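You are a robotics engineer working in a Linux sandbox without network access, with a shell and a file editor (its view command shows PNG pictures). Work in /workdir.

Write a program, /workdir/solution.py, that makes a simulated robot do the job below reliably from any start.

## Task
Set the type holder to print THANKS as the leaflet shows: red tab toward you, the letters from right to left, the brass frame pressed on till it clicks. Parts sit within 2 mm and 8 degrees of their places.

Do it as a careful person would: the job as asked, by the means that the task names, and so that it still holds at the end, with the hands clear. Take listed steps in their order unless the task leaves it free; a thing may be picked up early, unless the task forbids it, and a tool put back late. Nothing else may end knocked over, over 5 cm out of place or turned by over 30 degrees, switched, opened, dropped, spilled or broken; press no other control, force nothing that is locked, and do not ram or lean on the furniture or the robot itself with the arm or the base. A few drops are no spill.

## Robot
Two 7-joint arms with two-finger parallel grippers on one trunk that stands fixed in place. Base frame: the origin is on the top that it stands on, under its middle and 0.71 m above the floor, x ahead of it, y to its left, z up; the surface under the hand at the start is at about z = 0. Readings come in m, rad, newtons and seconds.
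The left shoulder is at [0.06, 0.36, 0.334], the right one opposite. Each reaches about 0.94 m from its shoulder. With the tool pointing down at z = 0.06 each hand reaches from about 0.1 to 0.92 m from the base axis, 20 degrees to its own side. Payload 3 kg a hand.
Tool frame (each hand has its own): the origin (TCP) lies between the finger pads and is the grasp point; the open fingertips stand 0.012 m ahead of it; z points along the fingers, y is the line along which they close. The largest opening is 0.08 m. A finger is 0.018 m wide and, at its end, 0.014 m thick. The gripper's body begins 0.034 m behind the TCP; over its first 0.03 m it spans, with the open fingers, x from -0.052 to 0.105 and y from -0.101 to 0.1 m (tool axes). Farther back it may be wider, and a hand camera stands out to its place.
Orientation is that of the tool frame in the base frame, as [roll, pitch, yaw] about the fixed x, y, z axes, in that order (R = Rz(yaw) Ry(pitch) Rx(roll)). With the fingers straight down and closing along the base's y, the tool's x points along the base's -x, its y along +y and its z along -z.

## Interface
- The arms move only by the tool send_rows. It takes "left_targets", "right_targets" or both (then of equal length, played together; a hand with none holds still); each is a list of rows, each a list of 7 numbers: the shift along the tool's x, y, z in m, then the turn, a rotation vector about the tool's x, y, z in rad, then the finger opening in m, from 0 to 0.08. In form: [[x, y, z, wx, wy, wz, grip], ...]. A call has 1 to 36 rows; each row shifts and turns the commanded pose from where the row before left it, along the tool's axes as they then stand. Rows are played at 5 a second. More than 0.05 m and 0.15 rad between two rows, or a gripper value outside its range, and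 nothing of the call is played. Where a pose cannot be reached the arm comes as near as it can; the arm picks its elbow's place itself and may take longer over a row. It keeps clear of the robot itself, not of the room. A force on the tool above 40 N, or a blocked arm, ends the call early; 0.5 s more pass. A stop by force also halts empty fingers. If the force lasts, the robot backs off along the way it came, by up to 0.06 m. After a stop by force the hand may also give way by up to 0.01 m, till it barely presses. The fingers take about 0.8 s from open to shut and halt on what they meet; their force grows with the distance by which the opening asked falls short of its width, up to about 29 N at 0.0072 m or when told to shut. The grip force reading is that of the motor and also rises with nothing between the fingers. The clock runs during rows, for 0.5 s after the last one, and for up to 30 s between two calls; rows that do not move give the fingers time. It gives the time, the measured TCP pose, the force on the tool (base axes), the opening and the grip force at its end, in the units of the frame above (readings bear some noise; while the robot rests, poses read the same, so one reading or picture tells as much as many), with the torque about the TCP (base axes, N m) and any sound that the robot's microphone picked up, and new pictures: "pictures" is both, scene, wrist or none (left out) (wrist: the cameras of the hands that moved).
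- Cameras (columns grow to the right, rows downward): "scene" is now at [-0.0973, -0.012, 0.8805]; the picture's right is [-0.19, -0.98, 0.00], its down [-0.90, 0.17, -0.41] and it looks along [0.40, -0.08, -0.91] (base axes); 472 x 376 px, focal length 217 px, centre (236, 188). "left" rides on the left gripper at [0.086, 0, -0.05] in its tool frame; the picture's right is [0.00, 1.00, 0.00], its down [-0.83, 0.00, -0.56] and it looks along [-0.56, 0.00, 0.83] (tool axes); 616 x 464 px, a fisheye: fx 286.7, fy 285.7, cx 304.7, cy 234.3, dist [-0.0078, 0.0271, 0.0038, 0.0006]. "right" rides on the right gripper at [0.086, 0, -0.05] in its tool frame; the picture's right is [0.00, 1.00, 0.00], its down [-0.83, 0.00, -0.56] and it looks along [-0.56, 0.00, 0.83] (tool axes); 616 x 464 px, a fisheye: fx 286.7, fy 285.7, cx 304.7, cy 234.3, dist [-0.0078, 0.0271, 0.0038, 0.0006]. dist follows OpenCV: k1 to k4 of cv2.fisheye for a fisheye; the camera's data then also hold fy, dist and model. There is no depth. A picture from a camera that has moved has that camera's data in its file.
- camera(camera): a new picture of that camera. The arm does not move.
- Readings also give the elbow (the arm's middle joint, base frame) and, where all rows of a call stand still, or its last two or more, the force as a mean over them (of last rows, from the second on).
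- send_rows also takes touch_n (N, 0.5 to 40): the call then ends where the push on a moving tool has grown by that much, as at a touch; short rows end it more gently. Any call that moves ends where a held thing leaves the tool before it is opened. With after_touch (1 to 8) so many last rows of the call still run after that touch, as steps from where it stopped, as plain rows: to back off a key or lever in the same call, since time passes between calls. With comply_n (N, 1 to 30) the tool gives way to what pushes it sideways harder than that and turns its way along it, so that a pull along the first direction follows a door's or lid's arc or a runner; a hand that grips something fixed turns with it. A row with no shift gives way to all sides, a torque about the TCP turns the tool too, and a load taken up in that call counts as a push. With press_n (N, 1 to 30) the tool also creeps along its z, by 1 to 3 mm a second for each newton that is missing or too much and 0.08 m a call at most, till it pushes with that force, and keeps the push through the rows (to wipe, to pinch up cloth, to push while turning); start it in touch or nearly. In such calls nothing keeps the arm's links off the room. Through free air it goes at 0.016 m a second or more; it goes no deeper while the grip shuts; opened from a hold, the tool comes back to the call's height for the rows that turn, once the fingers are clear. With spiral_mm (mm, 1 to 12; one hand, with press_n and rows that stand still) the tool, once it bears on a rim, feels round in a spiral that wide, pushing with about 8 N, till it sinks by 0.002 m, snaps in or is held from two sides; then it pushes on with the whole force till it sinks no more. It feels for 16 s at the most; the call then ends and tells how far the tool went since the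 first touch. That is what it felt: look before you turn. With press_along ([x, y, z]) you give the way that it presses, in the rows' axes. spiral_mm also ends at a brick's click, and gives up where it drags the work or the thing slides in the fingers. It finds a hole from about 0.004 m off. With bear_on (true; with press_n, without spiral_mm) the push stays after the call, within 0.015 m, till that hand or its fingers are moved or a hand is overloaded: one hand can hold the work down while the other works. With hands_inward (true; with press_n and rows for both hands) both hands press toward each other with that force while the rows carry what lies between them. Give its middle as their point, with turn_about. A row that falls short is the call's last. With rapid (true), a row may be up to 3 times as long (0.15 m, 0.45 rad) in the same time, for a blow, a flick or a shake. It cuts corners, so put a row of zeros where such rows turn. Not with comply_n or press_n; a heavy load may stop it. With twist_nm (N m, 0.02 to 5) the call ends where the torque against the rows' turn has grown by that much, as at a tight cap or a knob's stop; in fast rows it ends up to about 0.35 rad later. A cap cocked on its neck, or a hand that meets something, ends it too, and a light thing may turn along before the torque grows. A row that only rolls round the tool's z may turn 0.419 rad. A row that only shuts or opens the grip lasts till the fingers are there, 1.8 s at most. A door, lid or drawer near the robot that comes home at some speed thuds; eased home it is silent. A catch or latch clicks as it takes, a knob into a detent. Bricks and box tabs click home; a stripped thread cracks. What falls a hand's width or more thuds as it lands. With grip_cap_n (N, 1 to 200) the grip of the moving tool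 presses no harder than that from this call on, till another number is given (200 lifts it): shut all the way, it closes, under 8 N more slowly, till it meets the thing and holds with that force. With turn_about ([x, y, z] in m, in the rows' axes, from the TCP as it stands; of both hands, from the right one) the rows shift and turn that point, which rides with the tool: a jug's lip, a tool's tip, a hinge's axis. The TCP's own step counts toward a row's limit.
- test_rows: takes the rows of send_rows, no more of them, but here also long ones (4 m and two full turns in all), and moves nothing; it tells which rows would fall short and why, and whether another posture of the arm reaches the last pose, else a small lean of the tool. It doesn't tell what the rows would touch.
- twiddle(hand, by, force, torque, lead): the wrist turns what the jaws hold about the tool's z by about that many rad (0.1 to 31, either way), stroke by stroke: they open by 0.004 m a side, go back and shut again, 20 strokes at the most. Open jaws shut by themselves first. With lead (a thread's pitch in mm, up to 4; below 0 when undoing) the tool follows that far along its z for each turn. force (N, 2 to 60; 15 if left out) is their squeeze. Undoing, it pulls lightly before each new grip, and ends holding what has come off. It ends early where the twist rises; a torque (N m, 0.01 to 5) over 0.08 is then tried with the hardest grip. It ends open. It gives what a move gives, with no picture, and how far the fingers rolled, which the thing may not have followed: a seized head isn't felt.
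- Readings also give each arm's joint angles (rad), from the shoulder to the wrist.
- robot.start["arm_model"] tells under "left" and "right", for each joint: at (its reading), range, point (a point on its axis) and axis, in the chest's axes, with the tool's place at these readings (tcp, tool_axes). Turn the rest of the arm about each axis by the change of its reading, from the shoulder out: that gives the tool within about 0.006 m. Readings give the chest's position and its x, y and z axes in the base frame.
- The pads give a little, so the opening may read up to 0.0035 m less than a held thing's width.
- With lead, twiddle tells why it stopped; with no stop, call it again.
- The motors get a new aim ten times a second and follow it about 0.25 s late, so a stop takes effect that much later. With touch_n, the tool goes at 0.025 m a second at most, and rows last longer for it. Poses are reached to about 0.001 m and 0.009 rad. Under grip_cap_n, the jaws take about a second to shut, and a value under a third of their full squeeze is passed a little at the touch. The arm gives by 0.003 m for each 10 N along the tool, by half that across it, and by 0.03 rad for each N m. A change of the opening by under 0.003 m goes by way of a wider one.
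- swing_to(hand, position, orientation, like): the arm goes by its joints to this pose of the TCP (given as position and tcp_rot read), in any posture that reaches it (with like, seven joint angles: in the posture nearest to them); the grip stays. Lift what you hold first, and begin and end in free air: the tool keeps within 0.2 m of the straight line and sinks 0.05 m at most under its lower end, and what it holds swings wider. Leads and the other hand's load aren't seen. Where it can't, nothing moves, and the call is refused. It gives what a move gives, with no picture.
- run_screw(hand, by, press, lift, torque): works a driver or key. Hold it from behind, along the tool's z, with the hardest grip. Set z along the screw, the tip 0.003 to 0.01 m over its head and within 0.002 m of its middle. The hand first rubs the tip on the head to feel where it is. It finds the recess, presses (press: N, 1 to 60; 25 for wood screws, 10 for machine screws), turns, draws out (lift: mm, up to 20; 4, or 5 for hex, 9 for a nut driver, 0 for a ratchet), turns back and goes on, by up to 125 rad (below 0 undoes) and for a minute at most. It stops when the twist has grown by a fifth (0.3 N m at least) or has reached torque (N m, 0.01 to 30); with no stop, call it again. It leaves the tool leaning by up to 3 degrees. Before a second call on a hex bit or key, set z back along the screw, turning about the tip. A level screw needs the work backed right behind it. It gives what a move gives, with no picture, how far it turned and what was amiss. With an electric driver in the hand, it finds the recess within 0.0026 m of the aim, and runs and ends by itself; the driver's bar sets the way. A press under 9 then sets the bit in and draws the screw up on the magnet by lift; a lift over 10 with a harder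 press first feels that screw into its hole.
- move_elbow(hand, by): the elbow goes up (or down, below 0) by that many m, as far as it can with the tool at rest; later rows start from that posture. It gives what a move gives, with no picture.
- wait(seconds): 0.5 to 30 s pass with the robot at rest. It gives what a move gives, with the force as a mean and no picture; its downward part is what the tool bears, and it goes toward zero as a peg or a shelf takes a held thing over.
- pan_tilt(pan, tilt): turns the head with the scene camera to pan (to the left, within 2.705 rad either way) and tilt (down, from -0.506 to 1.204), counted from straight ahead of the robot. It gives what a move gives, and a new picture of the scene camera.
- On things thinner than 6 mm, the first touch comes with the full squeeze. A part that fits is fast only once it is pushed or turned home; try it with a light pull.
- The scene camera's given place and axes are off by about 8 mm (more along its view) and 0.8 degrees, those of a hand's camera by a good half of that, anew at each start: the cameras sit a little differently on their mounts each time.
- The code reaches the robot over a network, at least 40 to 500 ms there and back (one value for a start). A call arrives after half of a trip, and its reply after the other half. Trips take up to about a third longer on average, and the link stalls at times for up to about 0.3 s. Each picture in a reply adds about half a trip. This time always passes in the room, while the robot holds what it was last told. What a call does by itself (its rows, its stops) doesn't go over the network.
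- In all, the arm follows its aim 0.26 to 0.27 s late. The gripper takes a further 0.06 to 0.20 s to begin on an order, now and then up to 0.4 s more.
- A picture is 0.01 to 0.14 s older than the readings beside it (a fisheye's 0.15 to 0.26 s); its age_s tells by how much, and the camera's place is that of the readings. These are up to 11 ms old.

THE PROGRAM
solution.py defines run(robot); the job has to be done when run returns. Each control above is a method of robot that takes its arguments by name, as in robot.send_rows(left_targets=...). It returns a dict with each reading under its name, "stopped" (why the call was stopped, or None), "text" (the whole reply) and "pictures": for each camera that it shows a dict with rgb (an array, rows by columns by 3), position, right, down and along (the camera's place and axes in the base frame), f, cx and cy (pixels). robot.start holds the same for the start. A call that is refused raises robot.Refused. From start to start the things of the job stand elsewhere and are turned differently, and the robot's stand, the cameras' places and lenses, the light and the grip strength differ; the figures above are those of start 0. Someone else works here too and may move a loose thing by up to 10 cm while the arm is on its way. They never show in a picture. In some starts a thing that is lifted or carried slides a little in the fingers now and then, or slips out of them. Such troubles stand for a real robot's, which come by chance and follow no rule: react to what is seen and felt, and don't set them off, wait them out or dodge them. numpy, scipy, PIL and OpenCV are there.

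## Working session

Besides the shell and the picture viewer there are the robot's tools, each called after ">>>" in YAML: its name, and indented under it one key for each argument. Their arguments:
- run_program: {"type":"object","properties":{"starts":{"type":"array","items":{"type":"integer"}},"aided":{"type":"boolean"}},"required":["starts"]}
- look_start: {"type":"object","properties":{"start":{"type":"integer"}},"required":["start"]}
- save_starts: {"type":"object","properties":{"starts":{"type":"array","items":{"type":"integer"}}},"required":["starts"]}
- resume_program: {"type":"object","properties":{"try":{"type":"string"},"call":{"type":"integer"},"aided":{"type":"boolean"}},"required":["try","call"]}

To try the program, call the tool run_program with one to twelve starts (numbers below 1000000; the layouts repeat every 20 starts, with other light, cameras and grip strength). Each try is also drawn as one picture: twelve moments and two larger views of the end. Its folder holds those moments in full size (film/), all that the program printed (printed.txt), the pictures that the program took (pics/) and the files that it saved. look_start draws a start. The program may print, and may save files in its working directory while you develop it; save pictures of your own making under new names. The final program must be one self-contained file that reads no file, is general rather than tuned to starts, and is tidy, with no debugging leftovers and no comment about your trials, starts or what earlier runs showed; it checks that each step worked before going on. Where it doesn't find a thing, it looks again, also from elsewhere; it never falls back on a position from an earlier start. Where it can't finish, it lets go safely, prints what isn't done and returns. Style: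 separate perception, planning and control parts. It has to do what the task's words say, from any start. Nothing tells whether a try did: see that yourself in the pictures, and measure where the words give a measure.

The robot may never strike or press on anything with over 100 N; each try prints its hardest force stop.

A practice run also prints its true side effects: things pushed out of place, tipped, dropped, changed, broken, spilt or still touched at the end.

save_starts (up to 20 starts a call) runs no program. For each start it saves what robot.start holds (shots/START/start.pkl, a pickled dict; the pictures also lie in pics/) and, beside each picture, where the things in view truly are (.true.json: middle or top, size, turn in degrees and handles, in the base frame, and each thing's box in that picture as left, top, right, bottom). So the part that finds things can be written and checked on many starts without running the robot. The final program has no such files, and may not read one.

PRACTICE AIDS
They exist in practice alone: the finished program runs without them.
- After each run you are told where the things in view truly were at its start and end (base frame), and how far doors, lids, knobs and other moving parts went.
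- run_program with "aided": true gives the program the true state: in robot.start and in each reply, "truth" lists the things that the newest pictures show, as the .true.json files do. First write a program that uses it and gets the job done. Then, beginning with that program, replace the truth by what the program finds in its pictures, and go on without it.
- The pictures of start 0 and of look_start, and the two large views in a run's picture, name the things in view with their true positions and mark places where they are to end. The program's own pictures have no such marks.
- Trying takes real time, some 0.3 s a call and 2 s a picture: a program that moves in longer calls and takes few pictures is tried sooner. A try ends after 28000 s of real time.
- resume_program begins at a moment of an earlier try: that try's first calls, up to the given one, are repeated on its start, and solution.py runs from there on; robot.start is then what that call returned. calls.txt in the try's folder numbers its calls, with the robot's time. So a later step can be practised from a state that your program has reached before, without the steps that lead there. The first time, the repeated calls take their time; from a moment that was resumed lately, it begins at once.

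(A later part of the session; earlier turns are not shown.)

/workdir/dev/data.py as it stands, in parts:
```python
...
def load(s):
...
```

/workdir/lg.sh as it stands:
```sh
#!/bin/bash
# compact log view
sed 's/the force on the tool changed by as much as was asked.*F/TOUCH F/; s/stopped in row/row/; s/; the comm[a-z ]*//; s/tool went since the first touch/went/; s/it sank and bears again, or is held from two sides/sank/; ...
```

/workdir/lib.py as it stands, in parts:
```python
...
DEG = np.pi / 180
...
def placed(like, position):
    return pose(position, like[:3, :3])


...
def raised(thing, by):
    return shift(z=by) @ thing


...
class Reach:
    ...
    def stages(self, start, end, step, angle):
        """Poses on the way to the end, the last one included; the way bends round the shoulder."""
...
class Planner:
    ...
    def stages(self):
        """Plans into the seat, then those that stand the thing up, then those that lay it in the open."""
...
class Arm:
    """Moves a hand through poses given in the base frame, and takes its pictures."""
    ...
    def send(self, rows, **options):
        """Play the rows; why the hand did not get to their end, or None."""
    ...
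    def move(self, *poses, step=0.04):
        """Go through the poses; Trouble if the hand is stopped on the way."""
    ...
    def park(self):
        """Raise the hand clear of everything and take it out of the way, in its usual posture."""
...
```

>>> run_program:
  starts: [61,62,64,65,76,79,63,72,60,66]
  aided: true

```text
start 61: the program ran to its end; ended at 966 s after 453 calls; force stops 0; side effects: none; picture: runs/034_start61/film.png
truly, at the start (base frame, m): type holder middle [0.234, -0.063, 0.023], turned -93.0 degrees; letter t block middle [0.299, 0.109, 0.012], turned -175.0 degrees; letter h block middle [0.457, 0.058, 0.014], turned 175.0 degrees; letter a block middle [0.459, -0.175, 0.014], turned 29.0 degrees; letter n block middle [0.461, 0.097, 0.01], turned 74.0 degrees; letter k block middle [0.186, 0.098, 0.012], turned -160.0 degrees; letter s block middle [0.319, -0.004, 0.026], turned -91.0 degrees; brass frame middle [0.162, -0.06, 0.02], turned -93.0 degrees; flask lid middle [0.717, -0.188, 0.147], turned -90.0 degrees; stamp leaflet middle [0.618, 0.13, 0.133], turned -97.0 degrees; vacuum flask middle [0.717, -0.188, 0.073], turned -90.0 degrees; remote control middle [0.679, -0.242, 0.007], turned -99.0 degrees; frosted glass bowl middle [0.693, -0.37, 0.021], turned -90.0 degrees; phone stand middle [0.402, -0.273, 0.037], turned -114.0 degrees; olive gel pen cap middle [0.397, 0.094, 0.004], turned -99.0 degrees; plain twin-tip pen cap middle [0.322, 0.212, 0.004], turned -142.0 degrees
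truly, at the end (base frame, m): type holder middle [0.231, -0.06, 0.023], turned -94.0 degrees; letter t block middle [0.232, -0.119, 0.036], turned -94.0 degrees; letter h block middle [0.234, -0.096, 0.036], turned 86.0 degrees; letter a block middle [0.236, -0.072, 0.036], turned -94.0 degrees; letter n block middle [0.238, -0.049, 0.036], turned 86.0 degrees; letter k block middle [0.239, -0.025, 0.036], turned -94.0 degrees; letter s block middle [0.241, -0.002, 0.036], turned -94.0 degrees; brass frame middle [0.236, -0.061, 0.03], turned -94.0 degrees; pen holder middle [0.427, 0.526, 0.051], turned -83.0 degrees; wooden pen tray middle [0.235, -0.6, 0.012], turned 0.0 degrees; grey rollerball pen middle [0.284, 0.515, 0.005], turned -92.0 degrees; aqua click pen middle [0.35, 0.456, 0.005], turned -104.0 degrees; wiping cloth middle [0.475, -0.62, 0.001], its own corners [[0.376, -0.512, 0.001], [0.365, -0.705, 0.003], [0.561, -0.719, 0.004], [0.573, -0.525, 0.003]], 100% lying open; thick black marker middle [0.282, 0.453, 0.008], turned -97.0 degrees; black brush pen middle [0.323, 0.434, 0.005], turned -98.0 degrees
Looking again: the block is not where it was
Looking again: the right hand did not get there (out of reach)
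Looking again: the block is not where it was
Done: the holder is set for THANKS and the frame is on.

start 62: the program ran to its end; ended at 622 s after 313 calls; force stops 0; side effects: none; picture: runs/034_start62/film.png
truly, at the start (base frame, m): type holder middle [0.245, 0.06, 0.023], turned -90.0 degrees; letter t block middle [0.457, -0.094, 0.014], turned 60.0 degrees; letter h block middle [0.474, 0.045, 0.014], turned 102.0 degrees; letter a block middle [0.469, 0.182, 0.014], turned 51.0 degrees; letter n block middle [0.311, -0.1, 0.012], turned -161.0 degrees; letter k block middle [0.216, -0.053, 0.026], turned 97.0 degrees; letter s block middle [0.325, 0.021, 0.026], turned 133.0 degrees; brass frame middle [0.173, 0.06, 0.02], turned -90.0 degrees; stamp leaflet middle [0.624, 0.191, 0.133], turned -94.0 degrees; flask lid middle [0.717, -0.088, 0.147], turned -90.0 degrees; vacuum flask middle [0.717, -0.088, 0.073], turned -90.0 degrees; frosted glass bowl middle [0.693, -0.27, 0.021], turned -90.0 degrees; remote control middle [0.679, -0.142, 0.007], turned -99.0 degrees; olive gel pen cap middle [0.4, 0.214, 0.004], turned 81.0 degrees; phone stand middle [0.402, -0.173, 0.037], turned -114.0 degrees; frosted gel pen cap middle [0.319, 0.237, 0.004], turned -102.0 degrees
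truly, at the end (base frame, m): type holder middle [0.246, 0.057, 0.023], turned -91.0 degrees; letter t block middle [0.249, -0.001, 0.036], turned -91.0 degrees; letter h block middle [0.25, 0.022, 0.036], turned -91.0 degrees; letter a block middle [0.25, 0.045, 0.036], turned -92.0 degrees; letter n block middle [0.251, 0.069, 0.036], turned 89.0 degrees; letter k block middle [0.252, 0.092, 0.036], turned -91.0 degrees; letter s block middle [0.252, 0.116, 0.036], turned 89.0 degrees; brass frame middle [0.251, 0.057, 0.03], turned -92.0 degrees; pen holder middle [0.427, 0.626, 0.051], turned -83.0 degrees; aqua click pen middle [0.35, 0.556, 0.005], turned -104.0 degrees; thick black marker middle [0.282, 0.553, 0.008], turned -97.0 degrees; grey rollerball pen middle [0.284, 0.615, 0.005], turned -92.0 degrees; black brush pen middle [0.323, 0.534, 0.005], turned -98.0 degrees; black double marker middle [0.317, 0.522, 0.005], turned -99.0 degrees; peach gel pen middle [0.296, 0.515, 0.005], turned -99.0 degrees; grey twin-tip pen middle [0.287, 0.506, 0.004], turned -100.0 degrees
Done: the holder is set for THANKS and the frame is on.

start 64: the program ran to its end; ended at 494 s after 249 calls; force stops 0; side effects: none; picture: runs/034_start64/film.png
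truly, at the start (base frame, m): type holder middle [0.248, -0.045, 0.023], turned -91.0 degrees; letter t block middle [0.471, -0.096, 0.014], turned 110.0 degrees; letter h block middle [0.476, 0.039, 0.014], turned -168.0 degrees; letter a block middle [0.459, 0.002, 0.01], turned -87.0 degrees; letter n block middle [0.356, -0.156, 0.026], turned -41.0 degrees; letter k block middle [0.231, 0.084, 0.026], turned -11.0 degrees; letter s block middle [0.347, 0.145, 0.018], turned 128.0 degrees; brass frame middle [0.158, -0.042, 0.02], turned -105.0 degrees; stamp leaflet middle [0.617, 0.126, 0.133], turned -95.0 degrees; flask lid middle [0.717, -0.188, 0.147], turned -90.0 degrees; phone stand middle [0.402, -0.273, 0.037], turned -114.0 degrees; vacuum flask middle [0.717, -0.188, 0.073], turned -90.0 degrees; remote control middle [0.679, -0.242, 0.007], turned -99.0 degrees; frosted glass bowl middle [0.693, -0.37, 0.021], turned -90.0 degrees; letter l block middle [0.396, -0.077, 0.026], turned -91.0 degrees; olive gel pen cap middle [0.4, 0.114, 0.004], turned 81.0 degrees
truly, at the end (base frame, m): type holder middle [0.246, -0.047, 0.023], turned -91.0 degrees; letter t block middle [0.251, -0.105, 0.036], turned -91.0 degrees; letter h block middle [0.251, -0.082, 0.036], turned -91.0 degrees; letter a block middle [0.251, -0.058, 0.036], turned -91.0 degrees; letter n block middle [0.251, -0.035, 0.036], turned -91.0 degrees; letter k block middle [0.252, -0.012, 0.036], turned -91.0 degrees; letter s block middle [0.252, 0.011, 0.036], turned 89.0 degrees; brass frame middle [0.251, -0.047, 0.03], turned -91.0 degrees; pen holder middle [0.427, 0.526, 0.051], turned -83.0 degrees; wooden pen tray middle [0.235, -0.6, 0.012], turned 0.0 degrees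; grey rollerball pen middle [0.284, 0.515, 0.005], turned -92.0 degrees; aqua click pen middle [0.35, 0.456, 0.005], turned -104.0 degrees; wiping cloth middle [0.475, -0.62, 0.001], its own corners [[0.376, -0.512, 0.001], [0.365, -0.705, 0.003], [0.561, -0.719, 0.004], [0.573, -0.525, 0.003]], 100% lying open; thick black marker middle [0.282, 0.453, 0.008], turned -97.0 degrees; black brush pen middle [0.323, 0.434, 0.005], turned -98.0 degrees
Done: the holder is set for THANKS and the frame is on.

start 65: the program ran to its end; ended at 726 s after 372 calls; force stops 0; side effects: none; picture: runs/034_start65/film.png
truly, at the start (base frame, m): type holder middle [0.306, 0.18, 0.023], turned -97.0 degrees; letter t block middle [0.287, 0.048, 0.026], turned -34.0 degrees; letter h block middle [0.426, -0.014, 0.026], turned -61.0 degrees; letter a block middle [0.505, 0.019, 0.01], turned 89.0 degrees; letter n block middle [0.501, 0.145, 0.014], turned 64.0 degrees; letter k block middle [0.515, -0.028, 0.012], turned -106.0 degrees; letter s block middle [0.398, 0.264, 0.014], turned 14.0 degrees; brass frame middle [0.223, 0.11, 0.02], turned -90.0 degrees; flask lid middle [0.767, -0.038, 0.147], turned -90.0 degrees; phone stand middle [0.452, -0.123, 0.037], turned -114.0 degrees; vacuum flask middle [0.767, -0.038, 0.073], turned -90.0 degrees; letter l block middle [0.443, 0.08, 0.026], turned -90.0 degrees; long grey twin marker cap middle [0.363, 0.427, 0.012], turned -88.0 degrees; plain twin-tip pen cap middle [0.372, 0.362, 0.004], turned -142.0 degrees; blue gel pen cap middle [0.35, 0.416, 0.009], turned -89.0 degrees; long black twin marker cap middle [0.362, 0.381, 0.004], turned -90.0 degrees
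truly, at the end (base frame, m): type holder middle [0.306, 0.161, 0.023], turned -90.0 degrees; letter t block middle [0.311, 0.102, 0.036], turned -90.0 degrees; letter h block middle [0.312, 0.126, 0.036], turned -90.0 degrees; letter a block middle [0.311, 0.149, 0.036], turned -90.0 degrees; letter n block middle [0.312, 0.172, 0.036], turned -90.0 degrees; letter k block middle [0.312, 0.196, 0.036], turned -90.0 degrees; letter s block middle [0.312, 0.219, 0.036], turned 90.0 degrees; brass frame middle [0.311, 0.161, 0.03], turned -90.0 degrees; pen holder middle [0.477, 0.676, 0.051], turned -83.0 degrees; thick black marker middle [0.332, 0.603, 0.008], turned -97.0 degrees; long double marker cap middle [0.302, 0.583, 0.006], turned 81.0 degrees; black double marker middle [0.367, 0.572, 0.005], turned -99.0 degrees; black brush pen middle [0.373, 0.584, 0.005], turned -98.0 degrees; peach gel pen middle [0.346, 0.565, 0.005], turned -99.0 degrees; olive gel pen middle [0.333, 0.629, 0.004], turned -94.0 degrees; grey twin-tip pen middle [0.337, 0.556, 0.004], turned -100.0 degrees
Looking again: the holder is not held as it should be
Looking again: the block is not where it was
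Done: the holder is set for THANKS and the frame is on.

start 76: the program ran to its end; ended at 462 s after 252 calls; force stops 0; side effects: none; picture: runs/034_start76/film.png
truly, at the start (base frame, m): type holder middle [0.232, -0.055, 0.023], turned -87.0 degrees; letter t block middle [0.312, -0.177, 0.026], turned 11.0 degrees; letter h block middle [0.409, -0.209, 0.01], turned 122.0 degrees; letter a block middle [0.373, 0.144, 0.01], turned 31.0 degrees; letter n block middle [0.489, -0.146, 0.014], turned 0.0 degrees; letter k block middle [0.473, -0.105, 0.014], turned -105.0 degrees; letter s block middle [0.262, 0.056, 0.026], turned -7.0 degrees; brass frame middle [0.16, -0.058, 0.02], turned -87.0 degrees; stamp leaflet middle [0.595, 0.194, 0.133], turned -79.0 degrees; phone stand middle [0.402, -0.273, 0.037], turned -114.0 degrees; flask lid middle [0.717, -0.188, 0.147], turned -90.0 degrees; frosted glass bowl middle [0.693, -0.37, 0.021], turned -90.0 degrees; remote control middle [0.679, -0.242, 0.007], turned -99.0 degrees; vacuum flask middle [0.717, -0.188, 0.073], turned -90.0 degrees; wiping cloth middle [0.475, -0.62, 0.001], its own corners [[0.376, -0.512, 0.001], [0.365, -0.705, 0.003], [0.561, -0.719, 0.004], [0.573, -0.525, 0.003]], 100% lying open; olive gel pen cap middle [0.4, 0.114, 0.004], turned 81.0 degrees
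truly, at the end (base frame, m): type holder middle [0.23, -0.055, 0.023], turned -87.0 degrees; letter t block middle [0.238, -0.112, 0.036], turned -87.0 degrees; letter h block middle [0.237, -0.089, 0.036], turned -87.0 degrees; letter a block middle [0.236, -0.066, 0.036], turned -87.0 degrees; letter n block middle [0.234, -0.043, 0.036], turned 93.0 degrees; letter k block middle [0.233, -0.019, 0.036], turned -87.0 degrees; letter s block middle [0.231, 0.004, 0.036], turned -87.0 degrees; brass frame middle [0.235, -0.054, 0.03], turned -87.0 degrees; pen holder middle [0.427, 0.526, 0.051], turned -83.0 degrees; grey rollerball pen middle [0.284, 0.515, 0.005], turned -92.0 degrees; wooden pen tray middle [0.235, -0.6, 0.012], turned 0.0 degrees; olive gel pen middle [0.283, 0.479, 0.004], turned -94.0 degrees; aqua click pen middle [0.35, 0.456, 0.005], turned -104.0 degrees; wiping cloth middle [0.475, -0.62, 0.001], its own corners [[0.376, -0.512, 0.001], [0.365, -0.705, 0.003], [0.561, -0.719, 0.004], [0.573, -0.525, 0.003]], 100% lying open; thick black marker middle [0.282, 0.453, 0.008], turned -97.0 degrees; black brush pen middle [0.323, 0.434, 0.005], turned -98.0 degrees
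Done: the holder is set for THANKS and the frame is on.

start 79: the program ran to its end; ended at 453 s after 224 calls; force stops 0; side effects: none; picture: runs/034_start79/film.png
truly, at the start (base frame, m): type holder middle [0.287, 0.001, 0.023], turned -88.0 degrees; letter t block middle [0.273, -0.129, 0.026], turned 149.0 degrees; letter h block middle [0.518, -0.113, 0.014], turned 45.0 degrees; letter a block middle [0.402, -0.14, 0.014], turned -100.0 degrees; letter n block middle [0.27, 0.119, 0.026], turned -147.0 degrees; letter k block middle [0.522, 0.0, 0.014], turned -131.0 degrees; letter s block middle [0.408, 0.117, 0.026], turned -27.0 degrees; brass frame middle [0.216, -0.001, 0.02], turned -88.0 degrees; flask lid middle [0.767, -0.138, 0.147], turned -90.0 degrees; vacuum flask middle [0.767, -0.138, 0.073], turned -90.0 degrees; stamp leaflet middle [0.667, 0.132, 0.133], turned -92.0 degrees; remote control middle [0.729, -0.192, 0.007], turned -99.0 degrees; phone stand middle [0.452, -0.223, 0.037], turned -114.0 degrees; letter l block middle [0.436, -0.025, 0.026], turned -88.0 degrees; olive gel pen cap middle [0.45, 0.164, 0.004], turned 81.0 degrees; frosted glass bowl middle [0.743, -0.32, 0.021], turned -90.0 degrees
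truly, at the end (base frame, m): type holder middle [0.287, 0.0, 0.023], turned -88.0 degrees; letter t block middle [0.294, -0.059, 0.036], turned -87.0 degrees; letter h block middle [0.293, -0.035, 0.036], turned 92.0 degrees; letter a block middle [0.293, -0.012, 0.036], turned -88.0 degrees; letter n block middle [0.292, 0.012, 0.036], turned 91.0 degrees; letter k block middle [0.291, 0.035, 0.036], turned -89.0 degrees; letter s block middle [0.291, 0.059, 0.036], turned -88.0 degrees; brass frame middle [0.292, 0.0, 0.03], turned -88.0 degrees; pen holder middle [0.477, 0.576, 0.051], turned -83.0 degrees; wooden pen tray middle [0.285, -0.55, 0.012], turned 0.0 degrees; grey rollerball pen middle [0.334, 0.565, 0.005], turned -92.0 degrees; olive gel pen middle [0.333, 0.529, 0.004], turned -94.0 degrees; thick black marker middle [0.332, 0.503, 0.008], turned -97.0 degrees; aqua click pen middle [0.4, 0.506, 0.005], turned -104.0 degrees; black brush pen middle [0.373, 0.484, 0.005], turned -98.0 degrees; black double marker middle [0.367, 0.472, 0.005], turned -99.0 degrees
truly, parts that move: pen button slides from 0 (shut) to 5 (open) mm: -0 at the start, -0 to -0 on the way, -0 at the end; right table drawer slides from 0 (shut) to 280 (open) mm: 0 at the start, 0 to 0 on the way, 0 at the end
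Done: the holder is set for THANKS and the frame is on.

start 63: the program ran to its end; ended at 517 s after 272 calls; force stops 0; side effects: none; picture: runs/034_start63/film.png
truly, at the start (base frame, m): type holder middle [0.254, -0.125, 0.023], turned -94.0 degrees; letter t block middle [0.354, -0.192, 0.014], turned -112.0 degrees; letter h block middle [0.405, -0.197, 0.01], turned 65.0 degrees; letter a block middle [0.155, -0.09, 0.026], turned 24.0 degrees; letter n block middle [0.375, 0.131, 0.014], turned -64.0 degrees; letter k block middle [0.378, -0.145, 0.026], turned 177.0 degrees; letter s block middle [0.363, 0.086, 0.026], turned 90.0 degrees; brass frame middle [0.183, 0.026, 0.02], turned 1.0 degrees; phone stand middle [0.402, -0.273, 0.037], turned -114.0 degrees; stamp leaflet middle [0.571, 0.069, 0.133], turned -89.0 degrees; flask lid middle [0.717, -0.188, 0.147], turned -90.0 degrees; frosted glass bowl middle [0.693, -0.37, 0.021], turned -90.0 degrees; remote control middle [0.679, -0.242, 0.007], turned -99.0 degrees; vacuum flask middle [0.717, -0.188, 0.073], turned -90.0 degrees; letter l block middle [0.393, -0.07, 0.026], turned -90.0 degrees; scribble pad middle [0.225, -0.335, 0.005], turned -94.0 degrees
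truly, at the end (base frame, m): type holder middle [0.25, -0.089, 0.023], turned -88.0 degrees; letter t block middle [0.258, -0.148, 0.036], turned -87.0 degrees; letter h block middle [0.257, -0.124, 0.036], turned -87.0 degrees; letter a block middle [0.256, -0.101, 0.036], turned -87.0 degrees; letter n block middle [0.255, -0.077, 0.036], turned -88.0 degrees; letter k block middle [0.254, -0.054, 0.036], turned -88.0 degrees; letter s block middle [0.252, -0.03, 0.036], turned 92.0 degrees; brass frame middle [0.255, -0.089, 0.03], turned 92.0 degrees; pen holder middle [0.427, 0.526, 0.051], turned -83.0 degrees; wooden pen tray middle [0.235, -0.6, 0.012], turned 0.0 degrees; grey rollerball pen middle [0.284, 0.515, 0.005], turned -92.0 degrees; wiping cloth middle [0.475, -0.62, 0.001], its own corners [[0.376, -0.512, 0.001], [0.365, -0.705, 0.003], [0.561, -0.719, 0.004], [0.573, -0.525, 0.003]], 100% lying open; aqua click pen middle [0.35, 0.456, 0.005], turned -104.0 degrees; thick black marker middle [0.282, 0.453, 0.008], turned -97.0 degrees; black brush pen middle [0.323, 0.434, 0.005], turned -98.0 degrees
truly, parts that move: pen button slides from 0 (shut) to 5 (open) mm: -0 at the start, -0 to -0 on the way, -0 at the end
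Done: the holder is set for THANKS and the frame is on.

start 72: the program ran to its end; ended at 599 s after 308 calls; force stops 0; side effects: none; picture: runs/034_start72/film.png
truly, at the start (base frame, m): type holder middle [0.32, -0.117, 0.023], turned -87.0 degrees; letter t block middle [0.462, -0.155, 0.012], turned 168.0 degrees; letter h block middle [0.518, -0.115, 0.014], turned 113.0 degrees; letter a block middle [0.511, 0.114, 0.014], turned 72.0 degrees; letter n block middle [0.227, 0.129, 0.026], turned 171.0 degrees; letter k block middle [0.436, 0.082, 0.026], turned 175.0 degrees; letter s block middle [0.501, 0.027, 0.014], turned 58.0 degrees; brass frame middle [0.223, 0.01, 0.02], turned -90.0 degrees; stamp leaflet middle [0.656, 0.149, 0.133], turned -92.0 degrees; olive gel pen cap middle [0.45, 0.164, 0.004], turned 81.0 degrees; phone stand middle [0.452, -0.223, 0.037], turned -114.0 degrees; letter l block middle [0.443, -0.02, 0.026], turned -90.0 degrees; letter e block middle [0.38, 0.04, 0.026], turned -90.0 degrees; frosted gel pen cap middle [0.369, 0.187, 0.004], turned -102.0 degrees; flask lid middle [0.767, -0.138, 0.147], turned -90.0 degrees; thick marker cap middle [0.342, 0.213, 0.007], turned -125.0 degrees
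truly, at the end (base frame, m): type holder middle [0.313, -0.045, 0.023], turned -91.0 degrees; letter t block middle [0.316, -0.103, 0.036], turned -91.0 degrees; letter h block middle [0.317, -0.08, 0.036], turned -91.0 degrees; letter a block middle [0.318, -0.057, 0.036], turned -91.0 degrees; letter n block middle [0.318, -0.033, 0.036], turned 89.0 degrees; letter k block middle [0.318, -0.01, 0.036], turned -90.0 degrees; letter s block middle [0.319, 0.013, 0.036], turned 89.0 degrees; brass frame middle [0.318, -0.045, 0.03], turned -91.0 degrees; pen holder middle [0.477, 0.576, 0.051], turned -83.0 degrees; grey rollerball pen middle [0.334, 0.565, 0.005], turned -92.0 degrees; wooden pen tray middle [0.285, -0.55, 0.012], turned 0.0 degrees; olive gel pen middle [0.333, 0.529, 0.004], turned -94.0 degrees; thick black marker middle [0.332, 0.503, 0.008], turned -97.0 degrees; aqua click pen middle [0.4, 0.506, 0.005], turned -104.0 degrees; black brush pen middle [0.373, 0.484, 0.005], turned -98.0 degrees; black double marker middle [0.367, 0.472, 0.005], turned -99.0 degrees
truly, parts that move: pen button slides from 0 (shut) to 5 (open) mm: -0 at the start, -0 to -0 on the way, -0 at the end
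Done: the holder is set for THANKS and the frame is on.

start 60: the program ran to its end; ended at 1223 s after 536 calls; force stops 0; side effects: none; picture: runs/034_start60/film.png
truly, at the start (base frame, m): type holder middle [0.23, -0.052, 0.023], turned -86.0 degrees; letter t block middle [0.467, 0.093, 0.014], turned 44.0 degrees; letter h block middle [0.222, -0.178, 0.026], turned -130.0 degrees; letter a block middle [0.457, -0.025, 0.014], turned -88.0 degrees; letter n block middle [0.468, -0.08, 0.014], turned -73.0 degrees; letter k block middle [0.298, 0.109, 0.01], turned 99.0 degrees; letter s block middle [0.46, -0.132, 0.014], turned 100.0 degrees; brass frame middle [0.159, -0.057, 0.02], turned -86.0 degrees; stamp leaflet middle [0.637, 0.089, 0.133], turned -90.0 degrees; flask lid middle [0.717, -0.188, 0.147], turned -90.0 degrees; phone stand middle [0.402, -0.273, 0.037], turned -114.0 degrees; vacuum flask middle [0.717, -0.188, 0.073], turned -90.0 degrees; letter l block middle [0.38, -0.072, 0.026], turned -86.0 degrees; scribble pad middle [0.225, -0.335, 0.005], turned -94.0 degrees; olive gel pen cap middle [0.4, 0.114, 0.004], turned 81.0 degrees; frosted glass bowl middle [0.693, -0.37, 0.021], turned -90.0 degrees
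truly, at the end (base frame, m): type holder middle [0.228, -0.051, 0.023], turned -86.0 degrees; letter t block middle [0.237, -0.109, 0.036], turned -87.0 degrees; letter h block middle [0.235, -0.085, 0.036], turned -86.0 degrees; letter a block middle [0.234, -0.062, 0.036], turned -86.0 degrees; letter n block middle [0.232, -0.038, 0.036], turned -87.0 degrees; letter k block middle [0.231, -0.015, 0.036], turned -86.0 degrees; letter s block middle [0.546, -0.146, 0.014], turned 100.0 degrees; brass frame middle [0.157, -0.057, 0.02], turned -86.0 degrees; pen holder middle [0.427, 0.526, 0.051], turned -83.0 degrees; grey rollerball pen middle [0.284, 0.515, 0.005], turned -92.0 degrees; wooden pen tray middle [0.235, -0.6, 0.012], turned 0.0 degrees; olive gel pen middle [0.283, 0.479, 0.004], turned -94.0 degrees; aqua click pen middle [0.35, 0.456, 0.005], turned -104.0 degrees; thick black marker middle [0.282, 0.453, 0.008], turned -97.0 degrees; wiping cloth middle [0.475, -0.62, 0.001], its own corners [[0.376, -0.512, 0.001], [0.365, -0.705, 0.003], [0.561, -0.719, 0.004], [0.573, -0.525, 0.003]], 100% lying open; black brush pen middle [0.323, 0.434, 0.005], turned -98.0 degrees
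Looking again: the block is not where it was
Looking again: the S is not to be seen
Looking again: the S is not to be seen
Looking again: the S is not to be seen
Looking again: the S is not to be seen
Looking again: the S is not to be seen
Looking again: the S is not to be seen
Looking again: the S is not to be seen
Looking again: the S is not to be seen
Looking again: the S is not to be seen
Looking again: the S is not to be seen
Looking again: the S is not to be seen
Looking again: the S is not to be seen
Looking again: the S is not to be seen
Not done: letters not set: S; the frame is not on.

start 66: the program ran to its end; ended at 1155 s after 545 calls; force stops 0; side effects: none; picture: runs/034_start66/film.png
truly, at the start (base frame, m): type holder middle [0.245, 0.01, 0.023], turned -90.0 degrees; letter t block middle [0.472, 0.069, 0.014], turned 112.0 degrees; letter h block middle [0.184, -0.109, 0.026], turned -68.0 degrees; letter a block middle [0.325, 0.154, 0.014], turned -98.0 degrees; letter n block middle [0.357, 0.079, 0.026], turned -179.0 degrees; letter k block middle [0.311, -0.019, 0.026], turned 32.0 degrees; letter s block middle [0.324, -0.149, 0.012], turned 165.0 degrees; brass frame middle [0.173, 0.01, 0.02], turned -90.0 degrees; stamp leaflet middle [0.609, 0.136, 0.133], turned -88.0 degrees; flask lid middle [0.717, -0.138, 0.147], turned -90.0 degrees; phone stand middle [0.402, -0.223, 0.037], turned -114.0 degrees; frosted glass bowl middle [0.693, -0.32, 0.021], turned -90.0 degrees; vacuum flask middle [0.717, -0.138, 0.073], turned -90.0 degrees; remote control middle [0.679, -0.192, 0.007], turned -99.0 degrees; olive gel pen cap middle [0.4, 0.164, 0.004], turned 81.0 degrees; frosted gel pen cap middle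 [0.319, 0.187, 0.004], turned -102.0 degrees
truly, at the end (base frame, m): type holder middle [0.244, 0.011, 0.023], turned -91.0 degrees; letter t block middle [0.248, -0.048, 0.036], turned -90.0 degrees; letter h block middle [0.248, -0.025, 0.036], turned -90.0 degrees; letter a block middle [0.248, -0.002, 0.036], turned -91.0 degrees; letter n block middle [0.249, 0.022, 0.036], turned 89.0 degrees; letter k block middle [0.25, 0.045, 0.036], turned -90.0 degrees; letter s block middle [0.25, 0.069, 0.036], turned 90.0 degrees; brass frame middle [0.249, 0.01, 0.03], turned -91.0 degrees; pen holder middle [0.427, 0.576, 0.051], turned -83.0 degrees; grey rollerball pen middle [0.284, 0.565, 0.005], turned -92.0 degrees; wooden pen tray middle [0.235, -0.55, 0.012], turned 0.0 degrees; aqua click pen middle [0.35, 0.506, 0.005], turned -104.0 degrees; olive gel pen middle [0.283, 0.529, 0.004], turned -94.0 degrees; thick black marker middle [0.282, 0.503, 0.008], turned -97.0 degrees; black brush pen middle [0.323, 0.484, 0.005], turned -98.0 degrees; black double marker middle [0.317, 0.472, 0.005], turned -99.0 degrees
truly, parts that move: pen button slides from 0 (shut) to 5 (open) mm: -0 at the start, -0 to -0 on the way, -0 at the end
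Looking again: the right hand did not get there (out of reach)
Looking again: the right hand did not get there (out of reach)
Looking again: the right hand did not get there (out of reach)
Looking again: the right hand did not get there (out of reach)
Looking again: the block is not where it was
Looking again: the right hand did not get there (out of reach)
Done: the holder is set for THANKS and the frame is on.
```

```bash
cd /workdir; for s in 60 66 61; do echo == $s; ./lg.sh 034_start$s 250 | grep -E "SCENE|PLAN|TROUBLE|READ|END|test:|out of reach|FAILED|elbow" | head -60; done
```

```text
== 60
[55 100s] SCENE filled set() holder [235.2,-52.2,34.0] -86.0 frame [158.3,-57.6,26.5] t0 None@298,111,10t93 N@468,-80,12t0 S@460,-132,12t0 A@457,-25,12t0 T@467,93,12t0 E@313,-17,24t0 L@380,-72,24t0 H@222,-178,24t0
[56 100s] PLAN block T tilt0 left c0.7 w20/32 y-45p-5>y-176p-5 SEAT
[75 164s] PLAN block H tilt0 left c1.0 w20/32 y-130p-5>y-86p-5 SEAT
[93 197s] PLAN block A tilt0 left c1.6 w20/32 y-87p-5>y-86p-5 SEAT
[113 238s] PLAN block N tilt0 right c0.0 w20/32 y17p-0>y30p0 lean0 rest0 at [333.7,-105.6] later 0.7
[129 270s] PLAN block N tilt0 left c0.7 w20/32 y-60p0>y-86p0 SEAT
[155 332s] PLAN block None tilt91 left c2.2 w26/38 y-90p36>y-180p-35 lean20 rest0 at [337.3,60.1] later 0.7
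[173 375s]   READ None -> K
[174 375s] PLAN block K tilt0 right c0.7 w20/32 y180p-0>y94p-0 SEAT
[194 411s] PLAN block S tilt0 right c0.0 w20/32 y11p-0>y135p0 lean0 rest0 at [323.4,44.1] later 0.7
[196 419s] TROUBLE the block is not where it was
[196 419s]   v27 again block FAILED truth letter s [-85.9,13.8,0.1] tilt 0
[224 476s] SCENE filled {0,1,2,3,4} holder [232.7,-50.6,33.9] -86.3 frame [157.2,-57.2,26.5] t0 E@312,-16,24t0 L@379,-72,24t0
[224 476s] TROUBLE the S is not to be seen
[250 540s] SCENE filled {0,1,2,3,4} holder [232.8,-50.6,33.9] -86.4 frame [157.2,-57.3,26.4] t0 E@312,-16,24t0 L@379,-72,24t0
[250 540s] TROUBLE the S is not to be seen
[276 606s] SCENE filled {0,1,2,3,4} holder [232.8,-50.5,33.9] -86.4 frame [157.2,-57.2,26.4] t0 E@312,-16,24t0 L@379,-72,24t0
[276 606s] TROUBLE the S is not to be seen
[302 668s] SCENE filled {0,1,2,3,4} holder [232.9,-50.5,33.9] -86.3 frame [157.3,-57.1,26.5] t0 E@312,-16,24t0 L@379,-72,24t0
[302 668s] TROUBLE the S is not to be seen
[328 728s] SCENE filled {0,1,2,3,4} holder [232.9,-50.5,33.9] -86.4 frame [157.4,-57.1,26.4] t0 E@312,-16,24t0 L@379,-72,24t0
[328 728s] TROUBLE the S is not to be seen
[354 793s] SCENE filled {0,1,2,3,4} holder [232.8,-50.6,34.0] -86.4 frame [157.3,-57.2,26.5] t0 E@312,-16,24t0 L@379,-72,24t0
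[354 793s] TROUBLE the S is not to be seen
[380 853s] SCENE filled {0,1,2,3,4} holder [232.8,-50.3,34.0] -86.4 frame [157.4,-57.0,26.5] t0 E@312,-16,24t0 L@379,-72,24t0
[380 853s] TROUBLE the S is not to be seen
[406 909s] SCENE filled {0,1,2,3,4} holder [232.6,-50.6,33.9] -86.4 frame [157.1,-57.4,26.5] t0 E@312,-16,24t0 L@379,-72,24t0
[406 909s] TROUBLE the S is not to be seen
[432 967s] SCENE filled {0,1,2,3,4} holder [232.9,-50.7,33.9] -86.3 frame [157.3,-57.4,26.5] t0 E@312,-17,24t0 L@379,-72,24t0
[432 967s] TROUBLE the S is not to be seen
[458 1033s] SCENE filled {0,1,2,3,4} holder [232.7,-50.4,33.9] -86.4 frame [157.2,-57.0,26.5] t0 E@312,-16,24t0 L@379,-72,24t0
[458 1033s] TROUBLE the S is not to be seen
[484 1100s] SCENE filled {0,1,2,3,4} holder [232.9,-50.5,33.9] -86.4 frame [157.4,-57.1,26.5] t0 E@312,-16,24t0 L@379,-72,24t0
[484 1100s] TROUBLE the S is not to be seen
[510 1162s] SCENE filled {0,1,2,3,4} holder [232.6,-50.5,33.9] -86.4 frame [157.0,-57.2,26.5] t0 E@312,-16,24t0 L@379,-72,24t0
[510 1162s] TROUBLE the S is not to be seen
[536 1223s] SCENE filled {0,1,2,3,4} holder [232.7,-50.6,33.9] -86.4 frame [157.2,-57.2,26.4] t0 E@312,-16,24t0 L@379,-72,24t0
[536 1223s] TROUBLE the S is not to be seen
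[536 1223s] END real 1464 s
== 66
[55 90s] SCENE filled set() holder [249.9,10.0,34.0] -90.0 frame [172.8,10.0,26.5] t0 None@325,-147,13t103 E@330,40,24t0 T@472,69,12t0 K@311,-19,24t0 N@357,79,24t0 L@393,-20,24t0 A@325,154,12t0 H@184,-109,24t0
[56 90s] PLAN block T tilt0 left c0.8 w20/32 y22p-5>y-180p-5 SEAT
[78 168s] PLAN block H tilt0 left c0.8 w20/32 y-67p-0>y-91p-0 SEAT
[100 209s] PLAN block A tilt0 right c0.7 w20/32 y82p0>y89p0 SEAT
[121 241s] PLAN block N tilt0 right c0.7 w20/32 y181p0>y89p0 SEAT
[142 271s] PLAN block K tilt0 right c0.8 w20/32 y212p0>y89p0 SEAT
[164 311s]   READ None -> S
[168 323s] PLAN block S tilt104 left c0.0 w20/32 y-105p-1>y-0p2 lean4 rest103 at [359.5,-94.8] later 1.2
[188 360s] PLAN block S tilt103 right c1.7 w20/32 y180p-33>y90p50 lean20 rest0 at [344.3,100.2] later 0.7
[197 378s]   >> right hand out of reach,approached as far as the arm can: row 12 (row 12: joint 1,2 at its end (1 is at the shoulder); shor F [[0.6,0,-0.8]]
[198 378s]   >> move_elbow right hand out of reach,approached as far as the arm can: row 1 F []
[199 379s]   >> right hand out of reach,approached as far as the arm can: row 1 (row 1: joint 1,2 at its end (1 is at the shoulder); short  F [[0.4,0.3,-0.4]]
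[199 379s] TROUBLE the right hand did not get there (out of reach)
[234 446s] SCENE filled {0,1,2,3,4} holder [248.5,10.1,34.0] -90.9 frame [172.7,9.7,26.5] t0 E@330,40,24t0 L@393,-20,24t0 None@359,-100,25t102
[237 475s]   READ None -> S
[240 484s] PLAN block S tilt103 right c1.6 w20/32 y179p-33>y75p50 lean20 rest0 at [314.2,99.7] later 0.7
[250 502s]   >> right hand out of reach,approached as far as the arm can: row 12 (row 12: joint 1,2 at its end (1 is at the shoulder); shor F [[-0.7,0.2,-1.5]]
[251 503s]   >> move_elbow right hand out of reach,approached as far as the arm can: row 1 F []
[252 504s]   >> right hand out of reach,approached as far as the arm can: row 1 (row 1: joint 1,2 at its end (1 is at the shoulder); short  F [[-0.6,-0.3,-0.8]]
[252 504s] TROUBLE the right hand did not get there (out of reach)
[287 569s] SCENE filled {0,1,2,3,4} holder [248.4,10.2,34.0] -90.9 frame [172.6,9.9,26.5] t0 E@330,40,24t0 L@393,-20,24t0 None@360,-98,24t102
[290 607s]   READ None -> S
[293 615s] PLAN block S tilt102 right c1.3 w20/32 y180p-27>y105p55 lean20 rest0 at [389.2,99.7] later 0.7
[304 635s]   >> right hand out of reach,approached as far as the arm can: row 13 (row 13: joint 1,2 at its end (1 is at the shoulder); shor F [[-0.1,0.9,0.7]]
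[305 636s]   >> move_elbow right hand out of reach,approached as far as the arm can: row 1 F []
[306 637s]   >> right hand out of reach,approached as far as the arm can: row 1 (row 1: joint 1 at its end (1 is at the shoulder); short by  F [[0.9,-0.5,-0.1]]
[306 637s] TROUBLE the right hand did not get there (out of reach)
[341 699s] SCENE filled {0,1,2,3,4} holder [248.6,10.2,34.0] -91.0 frame [172.7,9.8,26.5] t0 E@330,40,24t0 L@393,-20,24t0 None@359,-97,24t103
[344 726s]   READ None -> S
[347 734s] PLAN block S tilt103 right c1.5 w20/32 y180p-33>y105p54 lean16 rest0 at [404.1,39.7] later 0.7
[356 753s]   >> right hand out of reach,approached as far as the arm can: row 15 (row 15: joint 1,2 at its end (1 is at the shoulder); shor F [[0.6,-0.7,0]]
[357 754s]   >> move_elbow right hand out of reach,approached as far as the arm can: row 1 F []
[358 755s]   >> right hand out of reach,approached as far as the arm can: row 1 (row 1: joint 1 at its end (1 is at the shoulder); short by  F [[-0.9,-1.0,0]]
[358 755s] TROUBLE the right hand did not get there (out of reach)
[393 822s] SCENE filled {0,1,2,3,4} holder [248.4,10.2,33.9] -90.9 frame [172.5,9.9,26.5] t0 E@330,40,24t0 L@393,-20,24t0 None@357,-98,23t160
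[394 822s] PLAN block None tilt160 left c0.2 w20/32 y0p-10>y-180p43 lean4 rest103 at [374.1,-95.2] later 1.2
[396 849s] TROUBLE the block is not where it was
[396 849s]   v31 again block FAILED truth letter s [25.6,-51.5,-2.5] tilt 103
[425 901s] SCENE filled {0,1,2,3,4} holder [248.4,10.4,34.0] -91.0 frame [172.5,9.9,26.5] t0 E@330,40,24t0 None@329,-47,25t102 L@393,-20,24t0
[428 926s]   READ None -> S
[431 935s] PLAN block S tilt103 right c1.6 w20/32 y177p-23>y105p56 lean24 rest0 at [359.0,100.0] later 0.7
[441 952s]   >> right hand out of reach,approached as far as the arm can: row 9 (row 9: joint 1 at its end (1 is at the shoulder); short by  F [[0.2,0.1,0.1]]
[442 953s]   >> move_elbow right hand out of reach,approached as far as the arm can: row 1 F []
[443 954s]   >> right hand out of reach,approached as far as the arm can: row 1 (row 1: joint 1,2 at its end (1 is at the shoulder); short  F [[-0.4,-0.5,-0.5]]
[443 954s] TROUBLE the right hand did not get there (out of reach)
[444 955s]   >> right hand out of reach,approached as far as the arm can: row 1 (row 1: joint 1,2 at its end (1 is at the shoulder); short  F [[0,-0.2,0]]
[445 956s]   >> move_elbow right hand out of reach,approached as far as the arm can: row 1 F []
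[446 957s]   >> right hand out of reach,approached as far as the arm can: row 1 (row 1: joint 1 at its end (1 is at the shoulder); short by  F [[0.3,-0.6,-0.9]]
[446 957s] TROUBLE the right hand did not get there (out of reach)
[478 1020s] SCENE filled {0,1,2,3,4} holder [248.4,10.2,34.0] -91.0 frame [172.5,9.9,26.5] t0 None@363,29,25t102 E@325,40,24t0 L@393,-20,24t0
[482 1049s] PLAN block None tilt103 right c1.5 w20/32 y134p-23>y90p56 lean24 rest0 at [314.1,99.9] later 0.7
[484 1052s]   READ None -> S
[485 1052s] PLAN block S tilt103 right c1.5 w20/32 y135p-23>y90p56 lean24 rest0 at [314.1,99.9] later 0.7
[503 1084s] PLAN block S tilt0 right c0.7 w20/32 y180p0>y89p0 SEAT
[524 1121s] PLAN frame None tilt0 right c2.0 w54/66 y90p0>y89p-0 SEAT
[545 1155s] END real 1496 s
== 61
[55 98s] SCENE filled set() holder [238.6,-63.3,34.0] -92.7 frame [161.5,-59.6,26.5] t0 None@459,97,11t89 None@186,96,12t102 None@299,111,13t102 H@457,58,12t0 E@320,-37,24t0 S@320,-4,24t0 L@380,-100,24t0 A@459,-175,12t0
[58 130s]   READ None -> K
[61 138s] TROUBLE the block is not where it was
[61 138s]   v2 again block FAILED truth letter t [64.2,13.7,0.5] tilt 103
[65 149s] PLAN block None tilt102 left c1.6 w20/32 y-85p37>y-90p-37 lean28 rest0 at [382.4,20.0] later 0.7
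[67 154s] TROUBLE the block is not where it was
[67 154s]   v3 again block FAILED truth letter t [64.2,13.7,0.5] tilt 103
[95 208s] SCENE filled set() holder [238.6,-63.5,33.9] -92.7 frame [161.6,-59.9,26.4] t0 None@459,97,11t90 None@234,97,12t103 None@186,96,12t102 H@457,58,12t0 E@320,-37,24t0 S@319,-4,24t0 A@459,-175,12t0 L@380,-100,24t0
[103 254s]   READ None -> K
[104 254s] PLAN block None tilt103 right c0.3 w20/32 y100p-3>y135p-3 lean0 rest103 at [316.7,-97.3] later 1.1
[120 284s]   READ None -> T
[121 284s] PLAN block T tilt103 right c1.1 w20/32 y135p-28>y90p55 lean20 rest0 at [383.0,34.8] later 0.7
[139 316s] PLAN block T tilt0 left c0.7 w20/32 y-180p-5>y-93p-5 SEAT
[161 362s] PLAN block H tilt0 right c2.7 w20/35 y-4p-5>y196p-5 lean0 rest0 at [380.2,-25.2] later 0.7
[179 400s] PLAN block H tilt0 left c0.7 w20/32 y-162p-0>y-94p0 SEAT
[197 445s] PLAN block A tilt0 left c1.3 w20/32 y30p-0>y-94p0 SEAT
[217 487s] PLAN block None tilt90 left c0.7 w26/38 y-9p-0>y-15p-0 lean0 rest90 at [314.6,-142.2] later 1.3
[232 516s]   READ None -> N
[236 527s] PLAN block N tilt89 right c1.3 w20/32 y165p-24>y90p57 lean8 rest0 at [381.6,4.8] later 0.8
[245 544s]   >> right hand out of reach,approached as far as the arm can: row 12 (row 12: joint 1 at its end (1 is at the shoulder); short b F [[0,0.4,-0.4]]
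[246 545s]   >> move_elbow right hand out of reach,approached as far as the arm can: row 1 F []
[247 546s]   >> right hand out of reach,approached as far as the arm can: row 1 (row 1: joint 1 at its end (1 is at the shoulder); short by  F [[-0.7,-0.4,0]]
[247 546s] TROUBLE the right hand did not get there (out of reach)
[282 611s] SCENE filled {0,1,2} holder [236.0,-60.7,34.0] -94.2 frame [160.8,-59.2,26.5] t0 None@314,-142,22t91 None@186,95,12t103 E@319,-37,24t0 S@319,-4,24t0 L@379,-100,24t0
[290 657s]   READ None -> K
[291 657s] PLAN block None tilt92 right c1.4 w20/32 y165p-27>y90p57 lean8 rest0 at [367.2,36.1] later 0.7
[293 663s]   READ None -> N
[294 663s] PLAN block N tilt91 right c1.3 w20/32 y166p-26>y90p57 lean8 rest0 at [382.2,35.4] later 0.7
[306 683s] TROUBLE the block is not where it was
[306 683s]   v33 again block FAILED truth letter n [1.2,-1.6,-0.1] tilt 0
[335 736s] SCENE filled {0,1,2} holder [236.0,-60.5,34.0] -94.2 frame [160.9,-58.9,26.5] t0 None@186,96,13t102 E@319,-36,24t0 S@319,-3,24t0 N@380,37,24t0 L@379,-99,24t0
[336 736s] PLAN block N tilt0 left c0.7 w20/32 y-90p0>y-94p0 SEAT
[360 806s]   READ None -> K
[361 806s] PLAN block K tilt103 right c0.1 w20/32 y110p-7>y165p-7 lean0 rest103 at [382.1,35.6] later 1.1
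[376 832s] PLAN block K tilt103 right c1.1 w20/32 y-14p-28>y90p55 lean20 rest0 at [395.6,4.9] later 0.7
[394 862s] PLAN block K tilt0 right c0.7 w20/32 y180p-0>y86p-0 SEAT
[413 895s] PLAN block S tilt0 right c0.7 w20/32 y90p0>y86p-0 SEAT
[435 932s] PLAN frame None tilt0 left c2.7 w54/59 y-93p0>y-94p-0 SEAT
[453 966s] END real 1296 s
```

```bash
cd /workdir && ls runs/034_start66 | head -20; sed -n 186,200p runs/034_start66/calls.txt | cut -c1-400; grep -h "out of reach" runs/034_start66/log.txt | head -3; cat dev/t12.py | head -30; python - <<'E'
import pickle,numpy as np
d=pickle.load(open('shots/0/start.pkl','rb'))
m=d['arm_model']['right']
for k,v in m.items(): print(k,np.round(np.array(v),3).tolist())
E
```

```text
calls.txt
film
film.png
log.txt
p056.pkl
p078.pkl
p100.pkl
p121.pkl
p142.pkl
p168.pkl
p188.pkl
p240.pkl
p293.pkl
p347.pkl
p394.pkl
p431.pkl
p482.pkl
p485.pkl
p503.pkl
p524.pkl
186 358.4 s send_rows
187 359.9 s swing_to
188 360.1 s test_rows
189 365.8 s send_rows
190 366.9 s send_rows
191 367.9 s send_rows
192 368.7 s send_rows
193 369.6 s send_rows
194 371.4 s send_rows
195 373.1 s send_rows
196 374.3 s send_rows
197 377.6 s send_rows
198 378.5 s move_elbow
199 379.4 s send_rows
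200 380.4 s send_rows
[197 378s]   >> send_rows right hand out of reach, approached as far as the arm can: row 12 (row 12: joint 1, 2 at its end (1 is at the shoulder); shor F [[0.6, 0.0, -0.8]]
[198 378s]   >> move_elbow right hand out of reach, approached as far as the arm can: row 1 F []
[199 379s]   >> send_rows right hand out of reach, approached as far as the arm can: row 1 (row 1: joint 1, 2 at its end (1 is at the shoulder); short  F [[0.4, 0.3, -0.4]]
from dv import *
from t7 import show
import types
def arms_for(f,s):
    st=pickle.load(open(f'/workdir/shots/{s%20}/start.pkl','rb')); d=pickle.load(open(f,'rb')); out=[]
    for side,l in zip(('right','left'),d['lens']):
        o=Lens.__new__(Lens); o.__dict__.update(l); out.append(types.SimpleNamespace(side=side,reach=Reach(st,side),lens=o))
    return out
if __name__=='__main__':
    sc=unpack(pickle.load(open('/workdir/data/sc_017_start16_sv3.pkl','rb'))); arms=arms_for('/workdir/runs/017_start16/sv5.pkl',16)
    b=next(b for b in sc.blocks if tilt_of(b.pose)>1 and b.position[1]<0)
    for n in (9,16,20,30,40):
        d=rec('017_start16',n); t=find_again(d['thing'],d['view'],d['others'],*d['a'],**d['k']); t.letter='H'; sc.replace(b,t); b=t
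        pl=Planner(sc,arms,b); seats=seats_for(sc.holder,b)
        P=pl.block_onto_board(b.pose,STANDING); print(n,b.position,[(show(p),pl.leads_on(p,seats)) for p in P[:2]])
        P=pl.block_onto_board(d['thing'].pose,STANDING); print('  planned',d['thing'].position,[(show(p),pl.leads_on(p,seats)) for p in P[:2]])
    print([(x.letter,x.position) for x in sc.blocks])
    a=draw_scene(sc,1.5); b=draw_scene(unpack(pickle.load(open('/workdir/data/sc_017_start16_sv5.pkl','rb'))),1.5)
    save([a,cv2.resize(b,a.shape[1::-1])],2)
at [0.066, -0.496, 0.073, 2.568, 0.039, 1.07, 0.111]
range [[-2.862, 2.862], [-1.728, 1.728], [-2.862, 2.862], [0.105, 3.037], [-2.862, 2.862], [-0.576, 3.124], [-3.648, 2.077]]
point [[0.06, -0.36, 0.0], [0.06, -0.36, 0.0], [-0.09, -0.37, 0.278], [-0.018, -0.359, 0.317], [0.355, -0.314, 0.205], [0.355, -0.314, 0.205], [0.443, -0.304, 0.098]]
axis [[0.0, 0.0, 1.0], [-0.066, 0.998, 0.0], [-0.475, -0.032, 0.879], [-0.13, 0.991, -0.034], [0.872, 0.097, -0.48], [-0.111, 0.994, 0.0], [0.0, 0.0, -1.0]]Traceback (most recent call last):
    return bound(*args, **kwds)
numpy._core._exceptions._UFuncOutputCastingError: Cannot cast ufunc 'multiply' output from dtype('float64') to dtype('bool') with casting rule 'same_kind'

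During handling of the above exception, another exception occurred:

Traceback (most recent call last):
  File "<stdin>", line 4, in <module>
numpy._core._exceptions._UFuncOutputCastingError: Cannot cast ufunc 'multiply' output from dtype('float64') to dtype('bool') with casting rule 'same_kind'
```

```bash
cd /workdir && python - <<'E'
import pickle,numpy as np
out=''
for n in (188,240,293,347,431,485):
    d=pickle.load(open(f'runs/034_start66/p{n}.pkl','rb')); out+=f"({np.round(d['take'],5).tolist()},{np.round(d['leave'],5).tolist()}),"
open('dev/exp1.py','w').write('''
CASES=['''+out+''']
def run(robot):
    arm=Arm(robot,'right'); arm.opening=0.032
    J=lambda: np.round(arm.joints/DEG).astype(int).tolist()
    for take,leave in CASES[:3]:
        take,leave=(raised(np.array(t),0.10) for t in (take,leave))
        for t in (take,leave): t[:3,:3]=Rotation.from_matrix(t[:3,:3]).as_matrix()
        arm.park(); print('parked',J())
        a=placed(take,[*take[:2,3],0.42])
        for step,angle in ((0.2,0.8),(0.04,0.13)):
            rows=arm.rows([a,take,leave],step,angle); rows=[r for r in rows if any(r[:6])]
            if len(rows)<=36: print('test',step,robot.test_rows(right_targets=rows)['text'][:200])
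        arm.move(a); print('above',J()); arm.move(take); print('take',J())
        for step,angle in ((0.2,0.8),(0.04,0.13)):
            rows=arm.rows([leave],step,angle); print('test',step,len(rows),robot.test_rows(right_targets=rows)['text'][:300])
        for st in arm.reach.stages(take,leave,0.08,0.3):
            r=arm.send(arm.rows([st],0.04,0.13)); print('   ',J(),r, np.round(arm.reply['right_elbow'],2))
''')
E
cat lib.py dev/exp1.py > solution.py
```

```text
(no output)
```

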